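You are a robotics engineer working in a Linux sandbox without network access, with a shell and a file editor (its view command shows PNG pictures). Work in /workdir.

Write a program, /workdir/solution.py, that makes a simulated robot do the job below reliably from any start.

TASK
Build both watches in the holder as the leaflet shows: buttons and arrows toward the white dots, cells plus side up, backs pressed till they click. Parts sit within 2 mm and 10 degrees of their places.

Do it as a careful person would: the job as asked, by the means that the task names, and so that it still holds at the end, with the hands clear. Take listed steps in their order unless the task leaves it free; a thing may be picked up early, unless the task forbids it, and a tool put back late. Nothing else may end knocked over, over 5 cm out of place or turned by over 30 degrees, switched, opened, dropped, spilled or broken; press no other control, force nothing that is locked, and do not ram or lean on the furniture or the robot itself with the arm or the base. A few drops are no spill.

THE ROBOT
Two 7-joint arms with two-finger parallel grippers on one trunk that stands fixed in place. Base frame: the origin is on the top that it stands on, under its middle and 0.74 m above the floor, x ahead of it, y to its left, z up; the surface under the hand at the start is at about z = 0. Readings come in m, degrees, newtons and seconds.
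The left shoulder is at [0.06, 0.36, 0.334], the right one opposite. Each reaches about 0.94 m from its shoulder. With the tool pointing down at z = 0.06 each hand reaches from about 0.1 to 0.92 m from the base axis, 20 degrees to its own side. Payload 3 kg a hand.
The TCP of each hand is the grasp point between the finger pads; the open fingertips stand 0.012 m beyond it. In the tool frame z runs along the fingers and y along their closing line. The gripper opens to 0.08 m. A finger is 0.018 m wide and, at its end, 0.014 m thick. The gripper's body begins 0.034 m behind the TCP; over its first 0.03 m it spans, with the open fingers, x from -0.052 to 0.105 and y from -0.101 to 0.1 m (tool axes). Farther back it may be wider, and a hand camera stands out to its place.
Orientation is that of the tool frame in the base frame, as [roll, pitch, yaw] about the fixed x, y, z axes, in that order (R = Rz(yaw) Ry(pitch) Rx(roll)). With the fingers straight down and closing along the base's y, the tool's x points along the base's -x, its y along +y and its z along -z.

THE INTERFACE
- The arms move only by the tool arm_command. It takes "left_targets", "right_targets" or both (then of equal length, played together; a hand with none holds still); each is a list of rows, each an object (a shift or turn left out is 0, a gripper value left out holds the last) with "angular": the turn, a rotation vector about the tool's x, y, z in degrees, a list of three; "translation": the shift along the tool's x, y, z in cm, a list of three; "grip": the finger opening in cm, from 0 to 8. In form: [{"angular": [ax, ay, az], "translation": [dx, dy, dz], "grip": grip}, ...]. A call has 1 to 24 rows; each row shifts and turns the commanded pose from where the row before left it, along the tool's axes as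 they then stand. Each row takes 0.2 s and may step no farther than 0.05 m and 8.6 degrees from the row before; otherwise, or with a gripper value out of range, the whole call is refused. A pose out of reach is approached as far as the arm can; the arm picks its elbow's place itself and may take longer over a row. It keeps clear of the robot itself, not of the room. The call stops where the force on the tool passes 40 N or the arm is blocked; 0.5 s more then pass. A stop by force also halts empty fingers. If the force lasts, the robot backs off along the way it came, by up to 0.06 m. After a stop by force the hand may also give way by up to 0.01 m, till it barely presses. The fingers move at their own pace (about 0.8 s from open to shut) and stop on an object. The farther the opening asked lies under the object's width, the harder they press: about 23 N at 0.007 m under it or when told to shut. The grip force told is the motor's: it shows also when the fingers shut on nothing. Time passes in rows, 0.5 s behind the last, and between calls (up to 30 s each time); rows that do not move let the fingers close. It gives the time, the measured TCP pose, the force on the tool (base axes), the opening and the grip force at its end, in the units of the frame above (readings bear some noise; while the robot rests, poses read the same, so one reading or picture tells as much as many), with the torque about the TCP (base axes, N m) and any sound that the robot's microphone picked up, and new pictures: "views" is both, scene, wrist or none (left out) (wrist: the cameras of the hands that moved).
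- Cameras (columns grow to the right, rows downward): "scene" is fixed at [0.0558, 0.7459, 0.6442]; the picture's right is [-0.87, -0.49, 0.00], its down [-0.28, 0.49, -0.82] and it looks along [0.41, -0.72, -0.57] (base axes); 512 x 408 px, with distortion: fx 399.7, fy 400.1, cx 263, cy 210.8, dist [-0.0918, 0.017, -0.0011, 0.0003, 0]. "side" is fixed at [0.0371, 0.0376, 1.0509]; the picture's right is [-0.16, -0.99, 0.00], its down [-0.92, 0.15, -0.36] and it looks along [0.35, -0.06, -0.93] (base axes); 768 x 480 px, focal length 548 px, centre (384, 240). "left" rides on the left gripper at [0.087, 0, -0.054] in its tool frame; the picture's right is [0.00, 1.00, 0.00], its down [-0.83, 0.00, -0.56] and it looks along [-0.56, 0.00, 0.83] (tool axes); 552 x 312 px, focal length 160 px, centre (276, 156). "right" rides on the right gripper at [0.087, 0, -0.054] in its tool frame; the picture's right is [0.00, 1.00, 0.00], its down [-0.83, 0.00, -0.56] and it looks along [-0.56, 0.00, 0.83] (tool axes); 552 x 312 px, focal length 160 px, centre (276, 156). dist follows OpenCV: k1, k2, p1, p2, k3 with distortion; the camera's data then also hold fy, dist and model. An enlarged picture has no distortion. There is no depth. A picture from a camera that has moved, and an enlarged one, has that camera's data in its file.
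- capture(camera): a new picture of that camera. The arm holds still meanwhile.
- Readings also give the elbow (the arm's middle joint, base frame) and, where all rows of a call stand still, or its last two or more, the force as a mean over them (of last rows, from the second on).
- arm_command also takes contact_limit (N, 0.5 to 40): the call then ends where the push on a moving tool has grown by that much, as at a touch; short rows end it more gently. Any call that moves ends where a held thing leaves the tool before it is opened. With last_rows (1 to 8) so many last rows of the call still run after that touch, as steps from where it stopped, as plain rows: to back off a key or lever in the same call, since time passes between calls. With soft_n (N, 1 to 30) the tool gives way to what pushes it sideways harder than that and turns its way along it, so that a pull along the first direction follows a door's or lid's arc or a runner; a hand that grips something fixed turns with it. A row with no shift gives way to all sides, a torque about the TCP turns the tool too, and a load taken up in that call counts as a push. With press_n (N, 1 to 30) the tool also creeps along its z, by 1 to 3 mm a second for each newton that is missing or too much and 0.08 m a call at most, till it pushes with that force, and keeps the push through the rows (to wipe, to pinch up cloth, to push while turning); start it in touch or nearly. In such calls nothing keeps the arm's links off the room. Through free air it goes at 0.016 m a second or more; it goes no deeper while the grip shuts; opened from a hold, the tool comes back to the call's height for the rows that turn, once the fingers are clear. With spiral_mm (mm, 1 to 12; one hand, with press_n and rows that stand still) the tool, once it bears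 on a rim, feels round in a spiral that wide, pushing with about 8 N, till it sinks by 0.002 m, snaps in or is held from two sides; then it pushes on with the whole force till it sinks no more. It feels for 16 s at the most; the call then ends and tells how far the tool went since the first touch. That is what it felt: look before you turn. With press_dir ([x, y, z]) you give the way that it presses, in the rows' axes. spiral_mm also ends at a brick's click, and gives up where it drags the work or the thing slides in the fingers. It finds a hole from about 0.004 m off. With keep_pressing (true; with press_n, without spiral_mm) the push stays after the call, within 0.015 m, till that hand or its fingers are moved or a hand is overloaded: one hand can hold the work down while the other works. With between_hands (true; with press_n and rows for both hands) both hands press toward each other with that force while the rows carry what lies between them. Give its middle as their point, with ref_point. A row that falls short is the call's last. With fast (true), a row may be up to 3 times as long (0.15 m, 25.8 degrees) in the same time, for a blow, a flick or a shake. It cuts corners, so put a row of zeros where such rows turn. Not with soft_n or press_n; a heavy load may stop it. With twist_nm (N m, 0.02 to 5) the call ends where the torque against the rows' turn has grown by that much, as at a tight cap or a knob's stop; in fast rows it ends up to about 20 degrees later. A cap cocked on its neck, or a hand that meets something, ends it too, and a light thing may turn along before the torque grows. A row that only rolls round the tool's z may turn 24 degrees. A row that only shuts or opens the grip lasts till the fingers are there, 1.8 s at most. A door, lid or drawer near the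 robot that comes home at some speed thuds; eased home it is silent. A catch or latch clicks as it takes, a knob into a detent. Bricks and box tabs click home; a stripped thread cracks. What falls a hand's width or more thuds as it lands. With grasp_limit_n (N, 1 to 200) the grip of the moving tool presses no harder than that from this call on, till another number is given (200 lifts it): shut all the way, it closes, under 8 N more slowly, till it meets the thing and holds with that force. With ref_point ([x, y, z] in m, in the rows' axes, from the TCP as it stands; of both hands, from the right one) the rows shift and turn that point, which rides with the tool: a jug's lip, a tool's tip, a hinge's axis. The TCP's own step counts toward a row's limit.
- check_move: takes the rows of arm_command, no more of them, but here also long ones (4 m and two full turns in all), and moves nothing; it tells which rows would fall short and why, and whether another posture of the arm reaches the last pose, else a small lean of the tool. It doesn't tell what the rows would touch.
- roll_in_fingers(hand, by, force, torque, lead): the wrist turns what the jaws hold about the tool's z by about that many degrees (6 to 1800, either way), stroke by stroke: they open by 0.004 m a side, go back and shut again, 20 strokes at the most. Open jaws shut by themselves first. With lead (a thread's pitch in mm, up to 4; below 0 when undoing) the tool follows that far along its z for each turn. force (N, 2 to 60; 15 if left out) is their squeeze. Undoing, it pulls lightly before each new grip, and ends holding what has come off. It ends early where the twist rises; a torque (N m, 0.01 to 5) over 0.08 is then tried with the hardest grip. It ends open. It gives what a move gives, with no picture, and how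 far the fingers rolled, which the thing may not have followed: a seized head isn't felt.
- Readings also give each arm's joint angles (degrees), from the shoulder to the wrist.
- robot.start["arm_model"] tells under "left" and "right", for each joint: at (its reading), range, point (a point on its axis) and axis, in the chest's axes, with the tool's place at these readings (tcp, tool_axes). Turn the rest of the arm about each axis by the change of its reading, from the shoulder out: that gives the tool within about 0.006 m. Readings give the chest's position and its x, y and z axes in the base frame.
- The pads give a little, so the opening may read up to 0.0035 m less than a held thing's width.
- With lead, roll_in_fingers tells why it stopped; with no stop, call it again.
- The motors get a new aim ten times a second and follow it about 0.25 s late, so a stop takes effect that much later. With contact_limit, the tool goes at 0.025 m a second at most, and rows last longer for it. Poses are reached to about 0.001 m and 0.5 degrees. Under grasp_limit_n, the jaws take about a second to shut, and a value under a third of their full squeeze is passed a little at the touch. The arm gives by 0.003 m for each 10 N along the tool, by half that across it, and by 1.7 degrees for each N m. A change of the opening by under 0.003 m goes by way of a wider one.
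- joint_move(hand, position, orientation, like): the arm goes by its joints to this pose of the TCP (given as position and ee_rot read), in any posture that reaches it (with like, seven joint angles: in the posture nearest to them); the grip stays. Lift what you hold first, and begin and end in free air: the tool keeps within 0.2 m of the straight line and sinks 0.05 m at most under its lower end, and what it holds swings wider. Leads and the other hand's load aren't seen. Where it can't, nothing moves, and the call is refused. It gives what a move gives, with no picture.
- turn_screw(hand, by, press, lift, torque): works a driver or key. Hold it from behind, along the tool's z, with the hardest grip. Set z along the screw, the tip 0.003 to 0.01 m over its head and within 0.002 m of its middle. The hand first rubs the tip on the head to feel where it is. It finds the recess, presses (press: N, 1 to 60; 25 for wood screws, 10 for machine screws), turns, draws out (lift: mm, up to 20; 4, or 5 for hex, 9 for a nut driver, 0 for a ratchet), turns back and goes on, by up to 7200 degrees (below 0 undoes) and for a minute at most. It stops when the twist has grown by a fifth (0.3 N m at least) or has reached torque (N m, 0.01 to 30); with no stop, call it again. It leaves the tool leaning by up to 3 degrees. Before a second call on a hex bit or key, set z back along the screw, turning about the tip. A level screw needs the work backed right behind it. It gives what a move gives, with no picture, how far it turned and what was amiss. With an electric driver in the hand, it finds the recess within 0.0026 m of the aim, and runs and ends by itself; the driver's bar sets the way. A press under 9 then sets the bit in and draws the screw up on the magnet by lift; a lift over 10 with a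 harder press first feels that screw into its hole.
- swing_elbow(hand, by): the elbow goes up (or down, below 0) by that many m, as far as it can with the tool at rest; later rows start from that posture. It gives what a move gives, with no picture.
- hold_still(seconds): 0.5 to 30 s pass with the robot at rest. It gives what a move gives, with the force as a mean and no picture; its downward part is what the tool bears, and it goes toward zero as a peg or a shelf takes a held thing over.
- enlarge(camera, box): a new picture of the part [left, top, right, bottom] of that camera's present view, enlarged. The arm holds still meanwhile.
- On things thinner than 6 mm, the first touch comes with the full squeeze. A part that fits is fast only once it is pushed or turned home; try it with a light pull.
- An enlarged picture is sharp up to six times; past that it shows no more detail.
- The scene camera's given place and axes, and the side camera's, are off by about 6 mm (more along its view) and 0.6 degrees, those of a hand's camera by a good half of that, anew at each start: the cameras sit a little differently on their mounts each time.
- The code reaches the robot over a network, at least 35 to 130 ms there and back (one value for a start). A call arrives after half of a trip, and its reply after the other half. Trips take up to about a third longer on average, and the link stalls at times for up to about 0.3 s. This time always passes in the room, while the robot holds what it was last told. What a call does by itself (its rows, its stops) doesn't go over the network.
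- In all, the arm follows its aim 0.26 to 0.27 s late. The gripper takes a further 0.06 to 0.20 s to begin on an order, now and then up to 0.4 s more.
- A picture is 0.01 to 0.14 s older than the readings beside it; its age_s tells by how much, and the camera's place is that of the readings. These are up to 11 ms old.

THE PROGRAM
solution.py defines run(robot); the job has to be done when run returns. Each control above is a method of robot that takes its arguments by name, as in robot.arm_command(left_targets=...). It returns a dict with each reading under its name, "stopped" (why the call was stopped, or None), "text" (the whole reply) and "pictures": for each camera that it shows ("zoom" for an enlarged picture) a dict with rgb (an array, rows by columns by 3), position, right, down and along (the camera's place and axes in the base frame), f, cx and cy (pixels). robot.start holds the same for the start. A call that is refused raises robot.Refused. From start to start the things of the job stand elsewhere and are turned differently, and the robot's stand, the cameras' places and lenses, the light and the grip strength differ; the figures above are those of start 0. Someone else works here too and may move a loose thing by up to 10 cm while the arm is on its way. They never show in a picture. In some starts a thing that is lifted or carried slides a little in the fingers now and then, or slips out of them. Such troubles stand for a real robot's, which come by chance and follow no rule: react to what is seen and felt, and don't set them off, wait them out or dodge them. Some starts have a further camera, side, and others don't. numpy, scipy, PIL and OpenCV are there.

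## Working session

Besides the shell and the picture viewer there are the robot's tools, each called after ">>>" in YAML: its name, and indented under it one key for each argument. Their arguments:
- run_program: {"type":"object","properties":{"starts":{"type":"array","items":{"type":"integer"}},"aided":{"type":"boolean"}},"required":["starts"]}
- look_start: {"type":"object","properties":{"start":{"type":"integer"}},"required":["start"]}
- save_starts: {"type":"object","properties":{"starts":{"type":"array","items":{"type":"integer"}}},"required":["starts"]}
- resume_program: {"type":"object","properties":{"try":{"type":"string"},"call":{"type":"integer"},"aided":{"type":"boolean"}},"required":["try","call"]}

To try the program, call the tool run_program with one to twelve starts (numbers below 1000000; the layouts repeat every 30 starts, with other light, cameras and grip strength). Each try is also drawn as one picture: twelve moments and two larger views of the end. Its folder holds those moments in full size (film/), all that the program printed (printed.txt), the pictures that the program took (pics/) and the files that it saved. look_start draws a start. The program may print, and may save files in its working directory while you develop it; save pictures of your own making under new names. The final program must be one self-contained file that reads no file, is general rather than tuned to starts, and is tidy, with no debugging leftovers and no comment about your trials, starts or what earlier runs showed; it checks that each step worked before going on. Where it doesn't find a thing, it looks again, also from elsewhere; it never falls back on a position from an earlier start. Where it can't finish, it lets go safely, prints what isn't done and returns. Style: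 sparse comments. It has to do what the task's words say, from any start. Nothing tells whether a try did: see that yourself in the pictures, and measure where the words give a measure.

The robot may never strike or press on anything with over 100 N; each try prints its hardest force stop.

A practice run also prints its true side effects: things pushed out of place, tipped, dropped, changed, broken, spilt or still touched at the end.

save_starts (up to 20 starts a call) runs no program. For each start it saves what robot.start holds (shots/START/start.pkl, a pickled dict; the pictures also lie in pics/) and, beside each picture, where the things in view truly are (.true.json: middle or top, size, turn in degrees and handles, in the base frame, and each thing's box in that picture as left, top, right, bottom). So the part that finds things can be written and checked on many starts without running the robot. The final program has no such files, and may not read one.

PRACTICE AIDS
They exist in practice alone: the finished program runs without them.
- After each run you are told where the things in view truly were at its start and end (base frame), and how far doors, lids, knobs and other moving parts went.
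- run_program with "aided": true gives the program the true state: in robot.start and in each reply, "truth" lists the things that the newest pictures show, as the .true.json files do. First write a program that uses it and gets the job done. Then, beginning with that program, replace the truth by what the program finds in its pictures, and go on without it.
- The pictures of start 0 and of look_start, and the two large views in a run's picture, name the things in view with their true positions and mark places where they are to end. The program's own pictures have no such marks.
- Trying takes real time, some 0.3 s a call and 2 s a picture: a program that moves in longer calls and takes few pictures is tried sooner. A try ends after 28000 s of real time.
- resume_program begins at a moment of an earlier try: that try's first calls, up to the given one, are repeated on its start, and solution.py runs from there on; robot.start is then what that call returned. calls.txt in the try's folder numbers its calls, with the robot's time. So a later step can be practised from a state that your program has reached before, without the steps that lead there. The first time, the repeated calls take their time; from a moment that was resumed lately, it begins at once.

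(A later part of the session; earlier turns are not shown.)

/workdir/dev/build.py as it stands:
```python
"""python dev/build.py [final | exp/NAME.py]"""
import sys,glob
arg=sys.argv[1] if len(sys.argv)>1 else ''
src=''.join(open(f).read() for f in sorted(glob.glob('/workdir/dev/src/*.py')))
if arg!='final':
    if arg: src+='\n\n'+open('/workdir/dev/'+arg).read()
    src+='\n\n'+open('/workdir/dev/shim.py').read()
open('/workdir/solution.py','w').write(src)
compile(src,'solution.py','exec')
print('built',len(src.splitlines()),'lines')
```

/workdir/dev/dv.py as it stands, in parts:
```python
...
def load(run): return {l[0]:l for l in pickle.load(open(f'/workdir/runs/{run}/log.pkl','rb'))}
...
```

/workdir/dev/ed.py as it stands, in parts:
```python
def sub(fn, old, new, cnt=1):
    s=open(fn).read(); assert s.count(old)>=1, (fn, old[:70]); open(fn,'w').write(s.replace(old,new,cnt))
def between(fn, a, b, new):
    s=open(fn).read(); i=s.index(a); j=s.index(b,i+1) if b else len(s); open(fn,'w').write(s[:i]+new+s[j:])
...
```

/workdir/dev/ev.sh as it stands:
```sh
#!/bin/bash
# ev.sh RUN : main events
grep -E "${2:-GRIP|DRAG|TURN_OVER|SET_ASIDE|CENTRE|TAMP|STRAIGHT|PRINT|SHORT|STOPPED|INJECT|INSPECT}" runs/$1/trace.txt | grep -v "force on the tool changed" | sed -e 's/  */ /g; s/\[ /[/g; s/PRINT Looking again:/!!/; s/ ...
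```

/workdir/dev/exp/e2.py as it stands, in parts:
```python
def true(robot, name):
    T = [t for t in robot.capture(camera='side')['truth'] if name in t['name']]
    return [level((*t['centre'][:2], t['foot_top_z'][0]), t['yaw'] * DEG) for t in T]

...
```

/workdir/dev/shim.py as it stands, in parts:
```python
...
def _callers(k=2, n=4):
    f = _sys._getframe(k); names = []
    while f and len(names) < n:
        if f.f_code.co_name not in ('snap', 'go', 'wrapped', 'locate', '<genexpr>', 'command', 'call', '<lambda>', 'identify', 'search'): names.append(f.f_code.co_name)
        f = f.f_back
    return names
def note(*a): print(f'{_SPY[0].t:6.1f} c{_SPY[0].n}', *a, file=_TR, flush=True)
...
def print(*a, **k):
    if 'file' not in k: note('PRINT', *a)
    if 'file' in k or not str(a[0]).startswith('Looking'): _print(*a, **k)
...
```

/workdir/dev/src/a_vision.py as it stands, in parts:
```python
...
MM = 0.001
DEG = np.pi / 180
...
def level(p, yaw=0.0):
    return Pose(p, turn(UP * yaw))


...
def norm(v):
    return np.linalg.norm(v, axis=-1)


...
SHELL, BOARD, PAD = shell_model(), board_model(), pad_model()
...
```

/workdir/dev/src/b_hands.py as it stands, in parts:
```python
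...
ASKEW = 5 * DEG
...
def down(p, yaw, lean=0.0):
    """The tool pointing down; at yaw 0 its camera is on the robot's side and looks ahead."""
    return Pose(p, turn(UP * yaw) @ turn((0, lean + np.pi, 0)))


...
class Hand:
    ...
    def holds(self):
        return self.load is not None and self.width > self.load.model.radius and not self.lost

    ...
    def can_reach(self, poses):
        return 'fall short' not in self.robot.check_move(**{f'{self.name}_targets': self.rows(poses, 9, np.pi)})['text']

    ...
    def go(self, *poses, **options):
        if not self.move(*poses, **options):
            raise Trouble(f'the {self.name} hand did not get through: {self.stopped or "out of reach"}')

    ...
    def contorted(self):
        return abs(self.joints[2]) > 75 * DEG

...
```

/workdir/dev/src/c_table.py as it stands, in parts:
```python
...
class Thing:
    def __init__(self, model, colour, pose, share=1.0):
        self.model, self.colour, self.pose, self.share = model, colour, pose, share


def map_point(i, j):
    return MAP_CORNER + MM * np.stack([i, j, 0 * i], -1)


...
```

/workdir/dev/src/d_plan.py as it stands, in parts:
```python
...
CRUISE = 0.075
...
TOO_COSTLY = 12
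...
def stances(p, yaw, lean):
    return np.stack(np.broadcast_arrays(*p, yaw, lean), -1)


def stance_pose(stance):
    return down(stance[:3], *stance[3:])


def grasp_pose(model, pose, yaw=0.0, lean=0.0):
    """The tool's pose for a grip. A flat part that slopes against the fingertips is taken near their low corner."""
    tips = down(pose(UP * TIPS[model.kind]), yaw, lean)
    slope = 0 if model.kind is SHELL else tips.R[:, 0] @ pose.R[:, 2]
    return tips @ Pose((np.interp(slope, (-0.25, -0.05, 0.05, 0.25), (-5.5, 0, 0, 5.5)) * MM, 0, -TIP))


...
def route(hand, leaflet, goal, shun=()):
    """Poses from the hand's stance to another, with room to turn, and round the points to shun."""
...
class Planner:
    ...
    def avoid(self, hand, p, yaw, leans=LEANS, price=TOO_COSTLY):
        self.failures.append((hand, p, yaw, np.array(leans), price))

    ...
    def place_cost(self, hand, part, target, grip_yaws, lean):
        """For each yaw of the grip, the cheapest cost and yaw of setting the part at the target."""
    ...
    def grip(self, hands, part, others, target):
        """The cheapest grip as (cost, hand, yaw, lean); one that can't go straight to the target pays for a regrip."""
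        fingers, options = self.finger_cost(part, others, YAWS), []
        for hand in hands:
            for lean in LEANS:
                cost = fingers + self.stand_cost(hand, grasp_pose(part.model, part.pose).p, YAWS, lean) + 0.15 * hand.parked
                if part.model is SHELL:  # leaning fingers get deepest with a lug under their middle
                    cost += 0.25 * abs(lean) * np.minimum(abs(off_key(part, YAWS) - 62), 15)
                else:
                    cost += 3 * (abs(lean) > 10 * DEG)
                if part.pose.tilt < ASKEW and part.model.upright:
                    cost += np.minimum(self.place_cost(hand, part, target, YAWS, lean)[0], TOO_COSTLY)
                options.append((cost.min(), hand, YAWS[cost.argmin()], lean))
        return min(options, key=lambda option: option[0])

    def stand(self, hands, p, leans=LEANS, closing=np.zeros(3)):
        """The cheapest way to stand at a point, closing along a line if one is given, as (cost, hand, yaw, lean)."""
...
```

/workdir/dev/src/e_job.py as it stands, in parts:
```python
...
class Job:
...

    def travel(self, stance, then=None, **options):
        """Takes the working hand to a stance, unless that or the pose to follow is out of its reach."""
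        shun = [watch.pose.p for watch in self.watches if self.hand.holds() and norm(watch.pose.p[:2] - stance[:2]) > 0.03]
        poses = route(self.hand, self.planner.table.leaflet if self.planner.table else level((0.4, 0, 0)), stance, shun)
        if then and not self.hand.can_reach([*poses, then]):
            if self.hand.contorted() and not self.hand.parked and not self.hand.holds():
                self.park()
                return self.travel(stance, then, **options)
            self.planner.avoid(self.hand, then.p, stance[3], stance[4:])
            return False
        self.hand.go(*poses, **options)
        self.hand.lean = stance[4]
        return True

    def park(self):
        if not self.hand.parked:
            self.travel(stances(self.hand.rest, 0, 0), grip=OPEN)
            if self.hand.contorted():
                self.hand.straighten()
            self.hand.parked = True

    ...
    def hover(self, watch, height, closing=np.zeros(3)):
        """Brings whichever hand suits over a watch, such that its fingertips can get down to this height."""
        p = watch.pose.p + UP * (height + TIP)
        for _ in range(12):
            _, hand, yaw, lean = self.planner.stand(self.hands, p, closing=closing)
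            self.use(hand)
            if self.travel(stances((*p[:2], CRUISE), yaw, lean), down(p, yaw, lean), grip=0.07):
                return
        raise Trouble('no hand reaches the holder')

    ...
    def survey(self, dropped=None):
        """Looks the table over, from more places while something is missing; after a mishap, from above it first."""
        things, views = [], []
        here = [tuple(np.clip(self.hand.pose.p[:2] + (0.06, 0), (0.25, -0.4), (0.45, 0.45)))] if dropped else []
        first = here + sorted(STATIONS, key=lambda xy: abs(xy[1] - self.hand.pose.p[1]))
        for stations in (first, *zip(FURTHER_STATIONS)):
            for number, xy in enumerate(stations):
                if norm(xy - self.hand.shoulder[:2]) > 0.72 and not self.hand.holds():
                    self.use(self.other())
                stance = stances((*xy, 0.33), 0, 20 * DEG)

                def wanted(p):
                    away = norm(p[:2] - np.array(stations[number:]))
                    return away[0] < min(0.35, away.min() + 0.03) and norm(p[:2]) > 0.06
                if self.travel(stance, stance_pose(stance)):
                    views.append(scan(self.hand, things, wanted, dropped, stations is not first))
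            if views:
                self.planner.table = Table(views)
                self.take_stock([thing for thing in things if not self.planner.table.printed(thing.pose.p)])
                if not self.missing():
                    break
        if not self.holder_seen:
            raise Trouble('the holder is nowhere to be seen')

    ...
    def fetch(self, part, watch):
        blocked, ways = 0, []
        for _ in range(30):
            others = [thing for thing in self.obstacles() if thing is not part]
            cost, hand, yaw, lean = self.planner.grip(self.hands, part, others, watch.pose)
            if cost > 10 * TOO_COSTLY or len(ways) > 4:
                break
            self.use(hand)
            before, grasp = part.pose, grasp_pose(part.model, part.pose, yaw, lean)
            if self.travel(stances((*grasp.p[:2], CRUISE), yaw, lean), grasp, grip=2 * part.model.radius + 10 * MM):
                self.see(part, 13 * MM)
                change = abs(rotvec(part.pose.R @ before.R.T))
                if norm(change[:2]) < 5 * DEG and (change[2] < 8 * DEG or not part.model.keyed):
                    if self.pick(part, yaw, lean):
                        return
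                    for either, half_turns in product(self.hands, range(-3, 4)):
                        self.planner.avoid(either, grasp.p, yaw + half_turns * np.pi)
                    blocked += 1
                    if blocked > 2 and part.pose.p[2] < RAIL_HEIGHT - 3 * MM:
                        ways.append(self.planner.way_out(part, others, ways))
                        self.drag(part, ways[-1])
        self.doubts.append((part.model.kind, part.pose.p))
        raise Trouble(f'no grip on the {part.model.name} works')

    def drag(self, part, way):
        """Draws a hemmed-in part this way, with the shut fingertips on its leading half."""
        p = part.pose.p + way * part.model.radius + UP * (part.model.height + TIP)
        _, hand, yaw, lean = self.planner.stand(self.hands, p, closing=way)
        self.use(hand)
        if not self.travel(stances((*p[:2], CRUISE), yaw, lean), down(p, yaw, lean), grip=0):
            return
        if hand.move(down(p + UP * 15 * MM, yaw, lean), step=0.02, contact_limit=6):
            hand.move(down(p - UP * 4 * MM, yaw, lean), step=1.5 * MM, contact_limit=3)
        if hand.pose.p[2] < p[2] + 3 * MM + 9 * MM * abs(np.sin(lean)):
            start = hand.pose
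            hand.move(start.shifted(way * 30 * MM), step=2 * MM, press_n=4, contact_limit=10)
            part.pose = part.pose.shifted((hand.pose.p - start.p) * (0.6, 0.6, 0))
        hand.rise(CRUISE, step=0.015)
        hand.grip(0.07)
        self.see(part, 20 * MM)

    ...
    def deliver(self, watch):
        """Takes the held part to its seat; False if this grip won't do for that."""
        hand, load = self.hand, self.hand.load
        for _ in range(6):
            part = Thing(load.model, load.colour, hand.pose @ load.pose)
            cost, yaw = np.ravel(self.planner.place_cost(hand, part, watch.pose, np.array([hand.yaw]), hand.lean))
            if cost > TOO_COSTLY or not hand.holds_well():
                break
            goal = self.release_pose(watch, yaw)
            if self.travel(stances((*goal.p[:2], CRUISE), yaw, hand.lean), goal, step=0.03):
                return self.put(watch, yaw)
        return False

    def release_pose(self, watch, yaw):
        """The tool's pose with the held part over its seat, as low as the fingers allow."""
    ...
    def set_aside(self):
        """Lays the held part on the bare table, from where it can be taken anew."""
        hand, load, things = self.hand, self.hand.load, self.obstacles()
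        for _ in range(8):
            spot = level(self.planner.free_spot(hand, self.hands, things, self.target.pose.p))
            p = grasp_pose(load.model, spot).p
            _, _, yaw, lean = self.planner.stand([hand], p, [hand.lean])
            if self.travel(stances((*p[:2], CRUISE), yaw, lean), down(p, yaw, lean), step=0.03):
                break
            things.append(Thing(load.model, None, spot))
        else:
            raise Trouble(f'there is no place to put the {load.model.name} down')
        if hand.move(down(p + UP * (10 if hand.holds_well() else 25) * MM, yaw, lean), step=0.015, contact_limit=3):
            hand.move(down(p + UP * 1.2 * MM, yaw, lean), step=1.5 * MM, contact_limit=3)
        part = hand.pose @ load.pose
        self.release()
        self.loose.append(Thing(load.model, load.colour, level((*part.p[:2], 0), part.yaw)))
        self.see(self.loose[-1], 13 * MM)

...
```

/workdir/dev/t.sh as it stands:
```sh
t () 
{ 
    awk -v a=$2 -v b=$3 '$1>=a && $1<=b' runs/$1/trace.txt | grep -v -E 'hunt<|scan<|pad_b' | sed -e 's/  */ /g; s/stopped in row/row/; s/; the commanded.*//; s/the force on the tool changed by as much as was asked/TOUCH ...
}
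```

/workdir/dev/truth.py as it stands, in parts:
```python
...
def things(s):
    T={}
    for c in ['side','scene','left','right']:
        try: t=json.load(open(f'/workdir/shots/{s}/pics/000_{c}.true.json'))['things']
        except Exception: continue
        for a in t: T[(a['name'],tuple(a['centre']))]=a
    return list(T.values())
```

```bash
cd /workdir; cp -r dev/src dev/src_ctx7b; for r in 31 32 34 35 37 38; do echo == $r; W=118 dev/ev.sh 028_start$r "DRAG|TURN_OVER|SET_ASIDE|CENTRE|TAMP|PRINT Look|STOPPED|INJECT|INSPECT.*(False|None)" ; done
```

```text
== 31
 55.9 c53 INJECT off shell [-4.4 2.1 0. ] 14
 58.6 c56 INSPECT teal shell [2. 1.1 1.9] y-6.4 t[-3.2 -4.5] seated False
 95.0 c72 SET_ASIDE 
 126.0 c89 SET_ASIDE 
 152.4 c106 SET_ASIDE 
 175.8 c123 SET_ASIDE 
 201.8 c140 SET_ASIDE 
 228.5 c157 SET_ASIDE 
 312.1 c213 INJECT off shell [1.2 -5.8 0. ] -4
 386.9 c263 INJECT off board [-0.8 -5.4 0. ] -3
 422.8 c291 INJECT off ring [1.7 -0.9 0. ] 0
 452.6 c316 SET_ASIDE 
 496.9 c348 INJECT off ring [3.4 4.9 0. ] 0
 535.1 c379 INSPECT teal cell [1.1 2.2 8.5] y0.1 t[0.7 0.2] seated False
 548.1 c388 TAMP 
 606.1 c431 INJECT off back [1.7 -3.6 0. ] 0
 608.7 c434 INSPECT orange back [-3.4 0.6 12.7] y0.1 t[4. -1.5] seated False
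 636.4 c458 INJECT off back [0.9 1.6 0. ] -0
== 32
 95.3 c81 INJECT off shell [2.1 0.7 0. ] -8
 98.3 c84 INSPECT teal shell [-1.5 -0.4 2.9] y7.4 t[6.5 -0.7] seated False
 131.2 c100 SET_ASIDE 
 230.2 c172 INJECT off board [-3.9 1.6 0. ] -6
 306.2 c228 INJECT off ring [-5.4 -0.8 0. ] 0
 451.6 c334 INJECT off back [-2.9 -3.8 0. ] -0
 454.3 c337 INSPECT teal back [3.5 3.9 13.2] y-175.8 t[-3.4 -4.6] seated False
 489.1 c357 SET_ASIDE 
== 34
 69.0 c65 SET_ASIDE 
 91.4 c82 INJECT off shell [2. -1.4 0. ] -9
 94.2 c85 INSPECT orange shell [1.6 -1.4 2.5] y7.3 t[-3.5 4.6] seated False
 139.1 c106 SET_ASIDE 
 164.4 c125 INJECT off shell [4. -2.3 0. ] 11
 228.3 c175 INJECT off board [-1.6 -0.2 0. ] -9
 274.9 c207 INJECT off board [0.9 1.9 0. ] -15
 277.6 c210 INSPECT teal board [-1.3 0.7 1.4] y13.6 t[-3. 0.6] seated False
 279.7 c213 INSPECT teal board [-1.2 0.8 1.3] y13.4 t[-3.1 0.5] seated False
 293.8 c221 TAMP 
 359.0 c272 INJECT off ring [1.3 -1.1 0. ] 0
 388.5 c296 INJECT off cell [-0.1 2.1 0. ] -0
 483.8 c360 INJECT off back [-2.3 1.5 0. ] 0
 486.4 c363 INSPECT orange back [-1.4 2.2 12.9] y-1.4 t[1.6 -3.2] seated False
 564.4 c414 STOPPED row 12 (right hand): SLIP
 567.0 c417 INSPECT teal back seated None
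 567.0 c417 !! the back is not in the teal watch.
 631.6 c470 INJECT off back [-1.6 1. 0. ] 0
== 35
 55.9 c47 INJECT off shell [2. 0.1 0. ] 3
 81.5 c59 STOPPED row 6 (left hand): SLIP
 81.5 c59 !! the shell has left the fingers.
 255.8 c196 INJECT off ring [1. 3.4 0. ] -0
 280.8 c216 INJECT off cell [0.6 -2. 0. ] -0
== 37
 103.4 c71 STOPPED row 6 (left hand): SLIP
 103.4 c71 !! the shell has left the fingers.
 147.6 c113 STOPPED row 10 (left hand): SLIP
 147.6 c113 !! the left : row 10 (left hand): SLIP
 211.0 c163 SET_ASIDE 
 234.8 c178 STOPPED row 5 (left hand): SLIP
 234.8 c178 !! the left : row 5 (left hand): SLIP
 289.4 c227 INJECT off shell [-3.7 3.4 0. ] 0
 301.1 c236 STOPPED row 6 (right hand): the force on the tool passed its limit at 40 N (the readings are from after th
 397.4 c310 INJECT off ring [-2.7 0.7 0. ] 0
 476.6 c372 INJECT off cell [-1.2 3.5 0. ] 0
 549.0 c430 INJECT off back [-3. -2.4 0. ] -0
== 38
 118.2 c93 INJECT off shell [-0.7 2.9 0. ] 4
 143.8 c113 INJECT off board [-0.9 3.2 0. ] 5
 184.4 c140 INJECT off board [1.5 0.7 0. ] 9
 310.4 c236 INJECT off cell [-3.3 4.3 0. ] 0
 400.9 c297 INJECT off back [1.8 -0.2 0. ] -0
```

```bash
cd /workdir && . dev/t.sh; W=130 dev/ev.sh 028_start31 | awk '$1<315'; t 028_start31 95 152 | cut -c1-130 | grep -v "lower<\|STOPPED"
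```

```text
 20.9 c33 GRIP shell teal [324.8 91.8 -0.2] y77.3 t[-0.3 -0.1] cost 1.0 right yaw 75 lean 0
 55.9 c53 INJECT off shell [-4.4 2.1 0. ] 14
 58.6 c56 INSPECT teal shell [2. 1.1 1.9] y-6.4 t[-3.2 -4.5] seated False
 58.6 c56 GRIP shell teal [143.7 113.3 20.1] y126.8 t[6.3 0.3] cost 0.3 right yaw 0 lean 0
 95.0 c72 SET_ASIDE 
 95.0 c72 GRIP shell orange [367. 187. -0.7] y17.6 t[0.4 0.4] cost 0.9 right yaw -35 lean 0
 112.9 c82 SHORT ['right hand would fall short: row 2, 3 (row 2: the arm would meet the other arm; short by 0.035 m and 8.0 degree
 126.0 c89 SET_ASIDE 
 126.0 c89 GRIP shell orange [339.6 -239.3 -0.3] y17.5 t[0. 0.2] cost 0.5 right yaw 10 lean 0
 142.1 c99 SHORT ['right hand would fall short: row 3 (row 3: the arm would meet the other arm; short by 0.02 m and 10.0 degrees; 
 152.4 c106 SET_ASIDE 
 152.4 c106 GRIP shell orange [341. -239.5 -0.3] y17.7 t[-0. 0.3] cost 0.5 right yaw -15 lean 0
 165.4 c116 SHORT ['right hand would fall short: row 3 (row 3: the arm would meet the other arm; short by 0.02 m and 10.0 degrees;
 175.8 c123 SET_ASIDE 
 175.8 c123 GRIP shell orange [339.1 -239.9 -0.2] y18.0 t[-0.1 0.2] cost 1.1 right yaw -10 lean 4
 188.5 c133 SHORT ['right hand would fall short: row 3, 4 (row 3: the arm would meet the other arm; short by 0.046 m and 23.0 degr
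 201.8 c140 SET_ASIDE 
 201.8 c140 GRIP shell orange [279.8 179.1 -0.2] y18.2 t[-0. 0.2] cost 1.1 right yaw 30 lean 0
 215.3 c150 SHORT ['right hand would fall short: row 3, 4 (row 3: the arm would meet the other arm; short by 0.026 m and 16.0 degr
 228.5 c157 SET_ASIDE 
 228.5 c157 GRIP shell orange [339.8 -239.9 -0.1] y18.1 t[-0. 0.2] cost 1.2 right yaw -10 lean -4
 257.5 c177 INSPECT orange shell [-0.3 -0.5 0.1] y-0.2 t[0.2 0.1] seated True
 257.5 c177 GRIP shell teal [421.1 -250.7 -0.4] y126.3 t[-0.1 0.4] cost 0.1 right yaw 0 lean 0
 312.1 c213 INJECT off shell [1.2 -5.8 0. ] -4
 314.8 c216 INSPECT teal shell [-0. -0.3 -0.5] y1.0 t[-0.6 -0.2] seated True
 314.8 c216 GRIP board [366.4 -59.4 11.8] y-65.6 t[-0.2 0. ] cost 1.2 right yaw 165 lean 0
 95.0 c71 r rise<release True [420. -249.5 74.6] y0 err [-0.8 0.5 -0.4] w53.0 F [-0.4 -0.1 0. ]
 95.0 c72 SET_ASIDE 
 95.0 c72 GRIP shell orange [367. 187. -0.7] y17.6 t[0.4 0.4] cost 0.9 right yaw -35 lean 0
 102.4 c74 r travel<fetch True [368.9 186.5 74.1] y-35 err [1.9 -0.6 -0.9] w56.0 F [-0.1 1.4 0.8] q [57 35 4 109 -4 36 98]
 106.1 c76 r pick<_ipick True [367.4 189.2 30.6] y-35 err [0.8 -0.1 0.7] w56.0 F [0.1 -0.3 0.9]
 106.1 c77 #38 see<pick shell [366.6 189.6 0. ] y17.2 t[0.1 0.3] 0.95 moved [-0.1 0.3 0.1]
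 112.9 c80 r rise<pick True [366.8 189.7 75. ] y-35 err [-0.7 0.5 0. ] w44.8 F [0.2 -1.1 0.7]
 112.9 c81 #39 see_load<pick shell [366.1 190.4 52.9] y17.6 t[0.1 0. ] 0.90 moved [0.3 0.3 0.1]
 112.9 c82 SHORT ['right hand would fall short: row 2, 3 (row 2: the arm would meet the other arm; short by 0.035 m and 8.0 degree
 117.9 c84 r travel<set_aside True [337.1 -240. 76.1] y-35 err [-2.9 -0. 1.1] w44.8 F [-0.2 0.4 -0.8] q [29 -1 -6 173 0 8 59]
 120.6 c85 r set_aside<advance True [339.4 -239.3 32.1] y-35 err [-0.6 0.7 -0.2] w44.8 F [0.4 -0.2 0.4]
 122.9 c86 r set_aside<advance True [340.2 -240. 23.4] y-35 err [0.2 -0. -0.1] w44.8 F [-0.2 -0.9 -0.6]
 126.0 c88 r rise<release True [340.2 -240.1 73.9] y-35 err [0. -0.1 -1.1] w52.9 F [0.3 0.7 0.3]
 126.0 c89 SET_ASIDE 
 126.0 c89 GRIP shell orange [339.6 -239.3 -0.3] y17.5 t[0. 0.2] cost 0.5 right yaw 10 lean 0
 131.7 c91 r travel<fetch True [340.6 -239.5 75.1] y10 err [1. -0.2 0.1] w55.9 F [0.2 -0.4 1.2] q [31 0 -7 172 1 8 12]
 135.5 c93 r pick<_ipick True [340.4 -239.2 29.7] y10 err [0.4 -0.1 -0. ] w55.9 F [0.9 1.4 -0.2]
 135.5 c94 #42 see<pick shell [339.7 -238.9 -0.1] y17.3 t[-0. 0.3] 0.94 moved [-0.3 0.2 0.2]
 142.1 c97 r rise<pick True [339.2 -238.8 74.5] y10 err [-0.6 1.2 -0.5] w44.7 F [-0.4 0. 0. ]
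 142.1 c98 #43 see_load<pick shell [339.1 -238.7 52.6] y18.1 t[0. 0.2] 0.96 moved [0.1 -0.9 0.1]
 142.1 c99 SHORT ['right hand would fall short: row 3 (row 3: the arm would meet the other arm; short by 0.02 m and 10.0 degrees; 
 144.4 c101 r travel<set_aside True [340.2 -240.2 75.3] y10 err [0.2 -0.2 0.3] w44.7 F [1.3 -0.4 0.1] q [32 0 -9 172 1 8 12]
 147.1 c102 r set_aside<advance True [338.8 -240.8 31.7] y10 err [-1.2 -0.8 -0.6] w44.7 F [-0.1 0.9 -0.1]
 149.3 c103 r set_aside<advance True [341. -239.4 23.6] y10 err [1. 0.6 0.1] w44.7 F [-0.2 -0.1 -0.4]
```

```bash
cd /workdir && python - <<'E'
import json,glob
for s in (1,2,4,5,7,8,21,24,26):
    f=sorted(glob.glob(f'shots/{s}/**/*.true.json',recursive=True))
    T={}
    for g in f:
        d=json.load(open(g)); d=d if isinstance(d,list) else d.get('things',d)
        for t in d:
            if 'holder' in t['name'] or 'shell' in t['name'] or 'leaf' in t['name']: T[t['name'][:6]]=(t.get('middle')[:2],t.get('turn',t.get('turned')))
    print(s,T)
E
grep -c "SHORT" runs/019*/trace.txt runs/02[01]*/trace.txt runs/028*/trace.txt | grep -v ":0" | tr '\n' ' '; echo; grep -c "SET_ASIDE" runs/019*/trace.txt runs/02[01]*/trace.txt | grep -v ":0" | sed 's/runs.//; s/.trace.txt//' | tr '\n' ' '
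```

```text
runs/019_start22/trace.txt:1 runs/019_start27/trace.txt:3 runs/019_start3/trace.txt:25 runs/020_start1/trace.txt:8 runs/021_start20/trace.txt:8 runs/021_start24/trace.txt:3 runs/021_start26/trace.txt:2 runs/028_start31/trace.txt:9 runs/028_start34/trace.txt:9 
019_start10:1 019_start27:1 020_start1:4 020_start2:1 021_start20:3 021_start24:1 021_start26:7 021_start28:1 Traceback (most recent call last):
  File "<stdin>", line 8, in <module>
TypeError: 'NoneType' object is not subscriptable
```

```bash
cd /workdir && python - <<'E'
import json,glob
for s in (1,2,4,5,7,8,21,24,26):
    f=sorted(glob.glob(f'shots/{s}/**/*.true.json',recursive=True))
    T={}
    for g in f:
        d=json.load(open(g)); d=d if isinstance(d,list) else d.get('things',d)
        for t in d:
            if 'holder' in t['name'] or 'shell' in t['name']: T[t['name'][:6]]=[v[:2] if isinstance(v,list) else v for k,v in t.items() if k.startswith(('middle','turn','top'))]
    print(s,T)
E
```

```text
1 {'twin c': [], 'teal w': [], 'orange': []}
2 {'twin c': [], 'teal w': [], 'orange': []}
4 {'twin c': [], 'teal w': [], 'orange': []}
5 {'twin c': [], 'teal w': [], 'orange': []}
7 {'twin c': [], 'teal w': [], 'orange': []}
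8 {'twin c': [], 'teal w': [], 'orange': []}
21 {'twin c': [], 'teal w': [], 'orange': []}
24 {'twin c': [], 'teal w': [], 'orange': []}
26 {'twin c': [], 'teal w': [], 'orange': []}
```

```bash
cd /workdir && cat dev/truth.py | head -20; cat dev/plan30.py | head -50
```

```text
import json,numpy as np
def things(s):
    T={}
    for c in ['side','scene','left','right']:
        try: t=json.load(open(f'/workdir/shots/{s}/pics/000_{c}.true.json'))['things']
        except Exception: continue
        for a in t: T[(a['name'],tuple(a['centre']))]=a
    return list(T.values())
"""planner's first choice for every part in the 30 layouts, from truth"""
import sys; sys.path.insert(0,'dev'); sys.argv=sys.argv[:1]
from lv import *
import json,types
K=dict(shell=SHELL,board=BOARD,ring=RING,cell=CELL,cover=BACK)
def hand(side):
    h=Hand.__new__(Hand); h.name='left' if side>0 else 'right'; h.side=side; h.shoulder=np.array([.06,.36*side,0]); h.parked=False; return h
for s in range(30):
    T={}
    for f in glob.glob(f'shots/{s}/pics/*.true.json')+glob.glob(f'shots/{s}/*.true.json'):
        d=json.load(open(f)); d=d if isinstance(d,list) else d.get('things',d)
        for t in d: T[t['name'],tuple(t['centre'])]=t
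    T=list(T.values()); H=[t for t in T if 'holder' in t['name']]; Lf=[t for t in T if 'leaflet' in t['name']]
    if not H or not Lf: print(s,'no holder/leaflet'); continue
    H=level((*H[0]['centre'][:2],.018),H[0]['yaw']*DEG); pads={'orange':H@Pose((.045,0,0)),'teal':H@Pose((-.045,0,0))}
    P=Planner(); P.table=types.SimpleNamespace(leaflet=level((*Lf[0]['centre'][:2],0),(Lf[0]['yaw']+90)*DEG)@Pose((-.102,0,0)),busy=np.zeros(MAP_SIZE,bool))
    parts=[Thing(K[t['name'].split()[-1]],t['name'].split()[0],level((*t['centre'][:2],round(t['centre'][2]*1e3-K[t['name'].split()[-1]].height*500)*MM),t['yaw']*DEG)) for t in T if t['name'].split()[-1] in K]
    out=[]
    for p in parts:
        for c in ([p.colour] if p.model is SHELL else pads):
            cost,h,yaw,lean=P.grip([hand(1),hand(-1)],p,[q for q in parts if q is not p and q.model.radius!=SHELL.radius or q is not p and p.model is SHELL]+[Thing(PAD,None,q) for q in pads.values()],pads[c])
            if cost>3.5 or abs(lean)>5*DEG: out.append(f'{p.model.name}>{c[0]} {cost:.1f} {h.name[0]} y{yaw/DEG:.0f} l{lean/DEG:.0f}')
    if out: print(s,'; '.join(out))
```

```bash
cd /workdir && python - <<'E'
import sys; sys.path.insert(0,'dev')
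from truth import things
for s in (1,2,4,5,7,8,21,24,26):
    print(s,[(t['name'][:4],t['centre'][:2],t['yaw']) for t in things(s) if 'holder' in t['name'] or 'shell' in t['name']])
E
```

```text
1 [('twin', [0.115, 0.145], 133.0), ('teal', [0.325, 0.096], 77.0), ('oran', [0.368, 0.19], 18.0)]
2 [('twin', [0.355, -0.088], 175.0), ('teal', [0.38, 0.235], -164.0), ('oran', [0.419, 0.023], -167.0)]
4 [('twin', [0.223, 0.082], 14.0), ('teal', [0.394, 0.101], -18.0), ('oran', [0.124, 0.19], 52.0)]
5 [('twin', [0.271, -0.006], 5.0), ('teal', [0.41, 0.431], -10.0), ('oran', [0.289, 0.391], 115.0)]
7 [('twin', [0.324, 0.147], -82.0), ('teal', [0.454, 0.158], -37.0), ('oran', [0.309, 0.481], -160.0)]
8 [('twin', [0.198, -0.07], -46.0), ('teal', [0.36, -0.014], -60.0), ('oran', [0.424, 0.304], 30.0)]
21 [('twin', [0.194, -0.052], 7.0), ('teal', [0.162, 0.094], 162.0), ('oran', [0.383, -0.002], 69.0)]
24 [('twin', [0.33, -0.058], -24.0), ('teal', [0.338, 0.176], -82.0), ('oran', [0.164, 0.017], 5.0)]
26 [('twin', [0.152, 0.067], -180.0), ('teal', [0.426, 0.076], 6.0), ('oran', [0.275, 0.36], 108.0)]
```

```bash
cd /workdir && python - <<'E'
import sys; sys.path.insert(0,'dev')
from ed import *
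between(E,"    def travel(","    def park(",'''    def way_to(self, stance):
        shun = [watch.pose.p for watch in self.watches if self.hand.holds() and norm(watch.pose.p[:2] - stance[:2]) > 0.03]
        return route(self.hand, self.planner.table.leaflet if self.planner.table else level((0.4, 0, 0)), stance, shun)

    def travel(self, stance, **options):
        self.hand.go(*self.way_to(stance), **options)
        self.hand.lean = stance[4]

    def reaches(self, p, yaw, lean):
        """Whether the working hand can come down on a point; if not, the planner takes note."""
        if self.hand.can_reach([*self.way_to(above(p, yaw, lean)), down(p, yaw, lean)]):
            return True
        if self.hand.contorted() and not self.hand.parked and not self.hand.holds():
            self.park()
            return self.reaches(p, yaw, lean)
        self.planner.avoid(self.hand, p, yaw, [lean])
        return False

    def approach(self, p, yaw, lean, **options):
        """Takes the working hand to above a point, unless that is out of its reach."""
        reached = self.reaches(p, yaw, lean)
        if reached:
            self.travel(above(p, yaw, lean), **options)
        return reached

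''')
sub(D,"def stance_pose(","""def above(p, yaw, lean):
    return stances((*p[:2], max(p[2], CRUISE)), yaw, lean)


def stance_pose(""")
sub(E,"""        for _ in range(12):
            _, hand, yaw, lean = self.planner.stand(self.hands, p, closing=closing)""","""        for _ in range(40):
            _, hand, yaw, lean = self.planner.stand(self.hands, p, closing=closing)""")
sub(E,"self.travel(stances((*p[:2], CRUISE), yaw, lean), down(p, yaw, lean), grip=0.07)","self.approach(p, yaw, lean, grip=0.07)")
sub(E,"                stance = stances((*xy, 0.33), 0, 20 * DEG)\n","")
sub(E,"if self.travel(stance, stance_pose(stance)):","if self.approach(np.array([*xy, 0.33]), 0, 20 * DEG):")
sub(E,"""        for _ in range(30):
            others = [thing""","""        for _ in range(80):
            others = [thing""")
sub(E,"            if self.travel(stances((*grasp.p[:2], CRUISE), yaw, lean), grasp, grip=2 * part.model.radius + 10 * MM):","            if self.foresee(part, watch, yaw, lean) and self.approach(grasp.p, yaw, lean, grip=2 * part.model.radius + 10 * MM):")
sub(E,"    def drag(self,",'''    def foresee(self, part, watch, yaw, lean):
        """False if this grip is meant to go straight to the seat, but the arm would not get there."""
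        cost, yaw = np.ravel(self.planner.place_cost(self.hand, part, watch.pose, np.array([yaw]), lean))
        return cost > TOO_COSTLY or not part.lies_right or self.reaches(grasp_pose(SHELL, watch.pose, yaw, lean).p, yaw, lean)

    def drag(self,''')
sub(E,"if not self.travel(stances((*p[:2], CRUISE), yaw, lean), down(p, yaw, lean), grip=0):","if not self.approach(p, yaw, lean, grip=0):")
sub(E,"""            goal = self.release_pose(watch, yaw)
            if self.travel(stances((*goal.p[:2], CRUISE), yaw, hand.lean), goal, step=0.03):""","""            if self.approach(self.release_pose(watch, yaw).p, yaw, hand.lean, step=0.03):""")
sub(E,"if self.travel(stances((*p[:2], CRUISE), yaw, lean), down(p, yaw, lean), step=0.03):","if self.approach(p, yaw, lean, step=0.03):")
sub(D,"if part.pose.tilt < ASKEW and part.model.upright:","if part.lies_right:")
sub(C,"""        self.model, self.colour, self.pose, self.share = model, colour, pose, share
""","""        self.model, self.colour, self.pose, self.share = model, colour, pose, share

    @property
    def lies_right(self):
        return self.model.upright and self.pose.tilt < ASKEW
""")
sub('dev/shim.py',"'<lambda>', 'identify', 'search')","'<lambda>', 'identify', 'search', 'approach')")
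E
grep -n "travel(" dev/src/e_job.py; . dev/t.sh; t 028_start37 292 303 | cut -c1-130; W=135 dev/ev.sh 028_start34 | awk '$1<170' 
```

```text
62:    def travel(self, stance, **options):
80:            self.travel(above(p, yaw, lean), **options)
85:            self.travel(stances(self.hand.rest, 0, 0), grip=OPEN)
365:            self.travel(stances(self.hand.berth, roll * self.hand.side, 0), grip=width if self.hand is taker else None)
 292.2 c229 r rise<release True [329.9 105.9 74.9] y97 err [1.3 0.4 -0.1] w53.3 F [0.2 0.1 -0.3]
 292.2 c230 #118 inspect<confirm shell [330.3 103.4 18.1] y-84.3 t[0.1 0.1] 0.95 moved [0.2 0.5 0.3]
 292.2 c230 INSPECT orange shell [-0.5 0.2 0.3] y-2.0 t[-0.6 -0.1] seated True
 292.2 c230 GRIP board None [404.1 -54.4 11.3] y-63.4 t[-0.1 -0.6] cost 0.6 right yaw 75 lean 0
 295.6 c232 r travel<fetch True [406.7 -56. 76. ] y75 err [2.6 -1.6 1. ] w47.3 F [1.4 -0.5 0.2] q [-5 22 41 142 -36 25 -8]
 299.1 c234 r pick<_ipick True [402.2 -53.4 33. ] y75 err [-3.3 1.8 0.7] w47.3 F [0.7 0.9 -0.4]
 299.1 c235 #120 see<pick board [405.6 -54.9 12. ] y-65.3 t[0.2 0.1] 0.99 moved [0.1 0.4 -0.2]
 301.1 c236 STOPPED row 6 (right hand): the force on the tool passed its limit at 40 N (the readings are from after the stop)
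 301.1 c236 r lower<pick False [405.1 -55.2 24.4] y75 err [-0.5 -0.3 0.1] w47.3 F [0. -0.1 -0.6]
 21.2 c33 GRIP shell orange [124.5 188.9 -1.2] y51.7 t[-0.6 0.1] cost 1.2 right yaw 80 lean 0
 21.2 c34 SHORT ['right hand would fall short: row 2, 3, 4 (row 2: the arm would meet the other arm; short by 0.017 m and 4.0 degrees; 
 21.2 c34 GRIP shell orange [124.5 188.9 -1.2] y51.7 t[-0.6 0.1] cost 1.3 right yaw 105 lean 0
 21.2 c35 SHORT ['right hand would fall short: row 2, 3, 4 (row 2: the arm would meet the other arm; short by 0.12 m and 41.0 degrees; 
 21.2 c35 GRIP shell orange [124.5 188.9 -1.2] y51.7 t[-0.6 0.1] cost 1.9 right yaw 80 lean -4
 21.2 c36 SHORT ['right hand would fall short: row 2 (row 2: the arm would meet the other arm; short by 0.085 m and 18.0 degrees; anoth
 21.2 c36 GRIP shell orange [124.5 188.9 -1.2] y51.7 t[-0.6 0.1] cost 1.9 right yaw 80 lean 4
 21.2 c37 SHORT ['right hand would fall short: row 2, 3, 4 (row 2: the arm would meet the other arm; short by 0.026 m and 6.0 degrees; 
 21.2 c37 GRIP shell orange [124.5 188.9 -1.2] y51.7 t[-0.6 0.1] cost 2.2 right yaw 105 lean -4
 21.2 c38 SHORT ['right hand would fall short: row 2, 3, 4 (row 2: the arm would meet the other arm; short by 0.12 m and 41.0 degrees; 
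 21.2 c38 GRIP shell orange [124.5 188.9 -1.2] y51.7 t[-0.6 0.1] cost 2.3 right yaw 105 lean 4
 21.2 c39 SHORT ['right hand would fall short: row 2, 3, 4 (row 2: the arm would meet the other arm; short by 0.119 m and 41.0 degrees;
 21.2 c39 GRIP shell orange [124.5 188.9 -1.2] y51.7 t[-0.6 0.1] cost 2.3 right yaw 60 lean 0
 21.2 c40 SHORT ['right hand would fall short: row 2, 3, 4 (row 2: the arm would meet the other arm; short by 0.017 m and 4.0 degrees; 
 21.2 c40 GRIP shell orange [124.5 188.9 -1.2] y51.7 t[-0.6 0.1] cost 2.4 right yaw 245 lean 0
 21.2 c41 SHORT ['right hand would fall short: row 4, 5, 6 (row 4: the arm would meet the other arm; short by 0.035 m and 20.0 degrees;
 21.2 c41 GRIP shell orange [124.5 188.9 -1.2] y51.7 t[-0.6 0.1] cost 2.4 right yaw 60 lean -4
 21.2 c42 SHORT ['right hand would fall short: row 2 (row 2: the arm would meet the other arm; short by 0.008 m and 2.0 degrees; anothe
 21.2 c42 GRIP shell orange [124.5 188.9 -1.2] y51.7 t[-0.6 0.1] cost 2.5 right yaw 80 lean -8
 69.0 c65 SET_ASIDE 
 69.0 c65 GRIP shell orange [360.9 190.6 -0. ] y10.4 t[-0.1 0. ] cost 0.0 right yaw 30 lean 0
 91.4 c82 INJECT off shell [2. -1.4 0. ] -9
 94.2 c85 INSPECT orange shell [1.6 -1.4 2.5] y7.3 t[-3.5 4.6] seated False
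 94.2 c85 GRIP shell orange [268.8 92.4 20.5] y21.6 t[-5.2 3.6] cost 0.5 left yaw -30 lean 0
 139.1 c106 SET_ASIDE 
 139.1 c106 GRIP shell orange [361.4 188.9 -0. ] y23.5 t[0.1 -0.1] cost 0.0 left yaw -15 lean 0
 164.4 c125 INJECT off shell [4. -2.3 0. ] 11
 167.1 c128 INSPECT orange shell [-0.9 0.5 0.4] y-2.5 t[0.5 -0.4] seated True
 167.1 c128 GRIP shell teal [393.6 101.4 -0.7] y-17.7 t[0. -0.4] cost 1.0 left yaw -30 lean 0
```

```bash
cd /workdir && python dev/build.py && python -m pyflakes solution.py 2>/dev/null | head
```

```text
built 1532 lines
```

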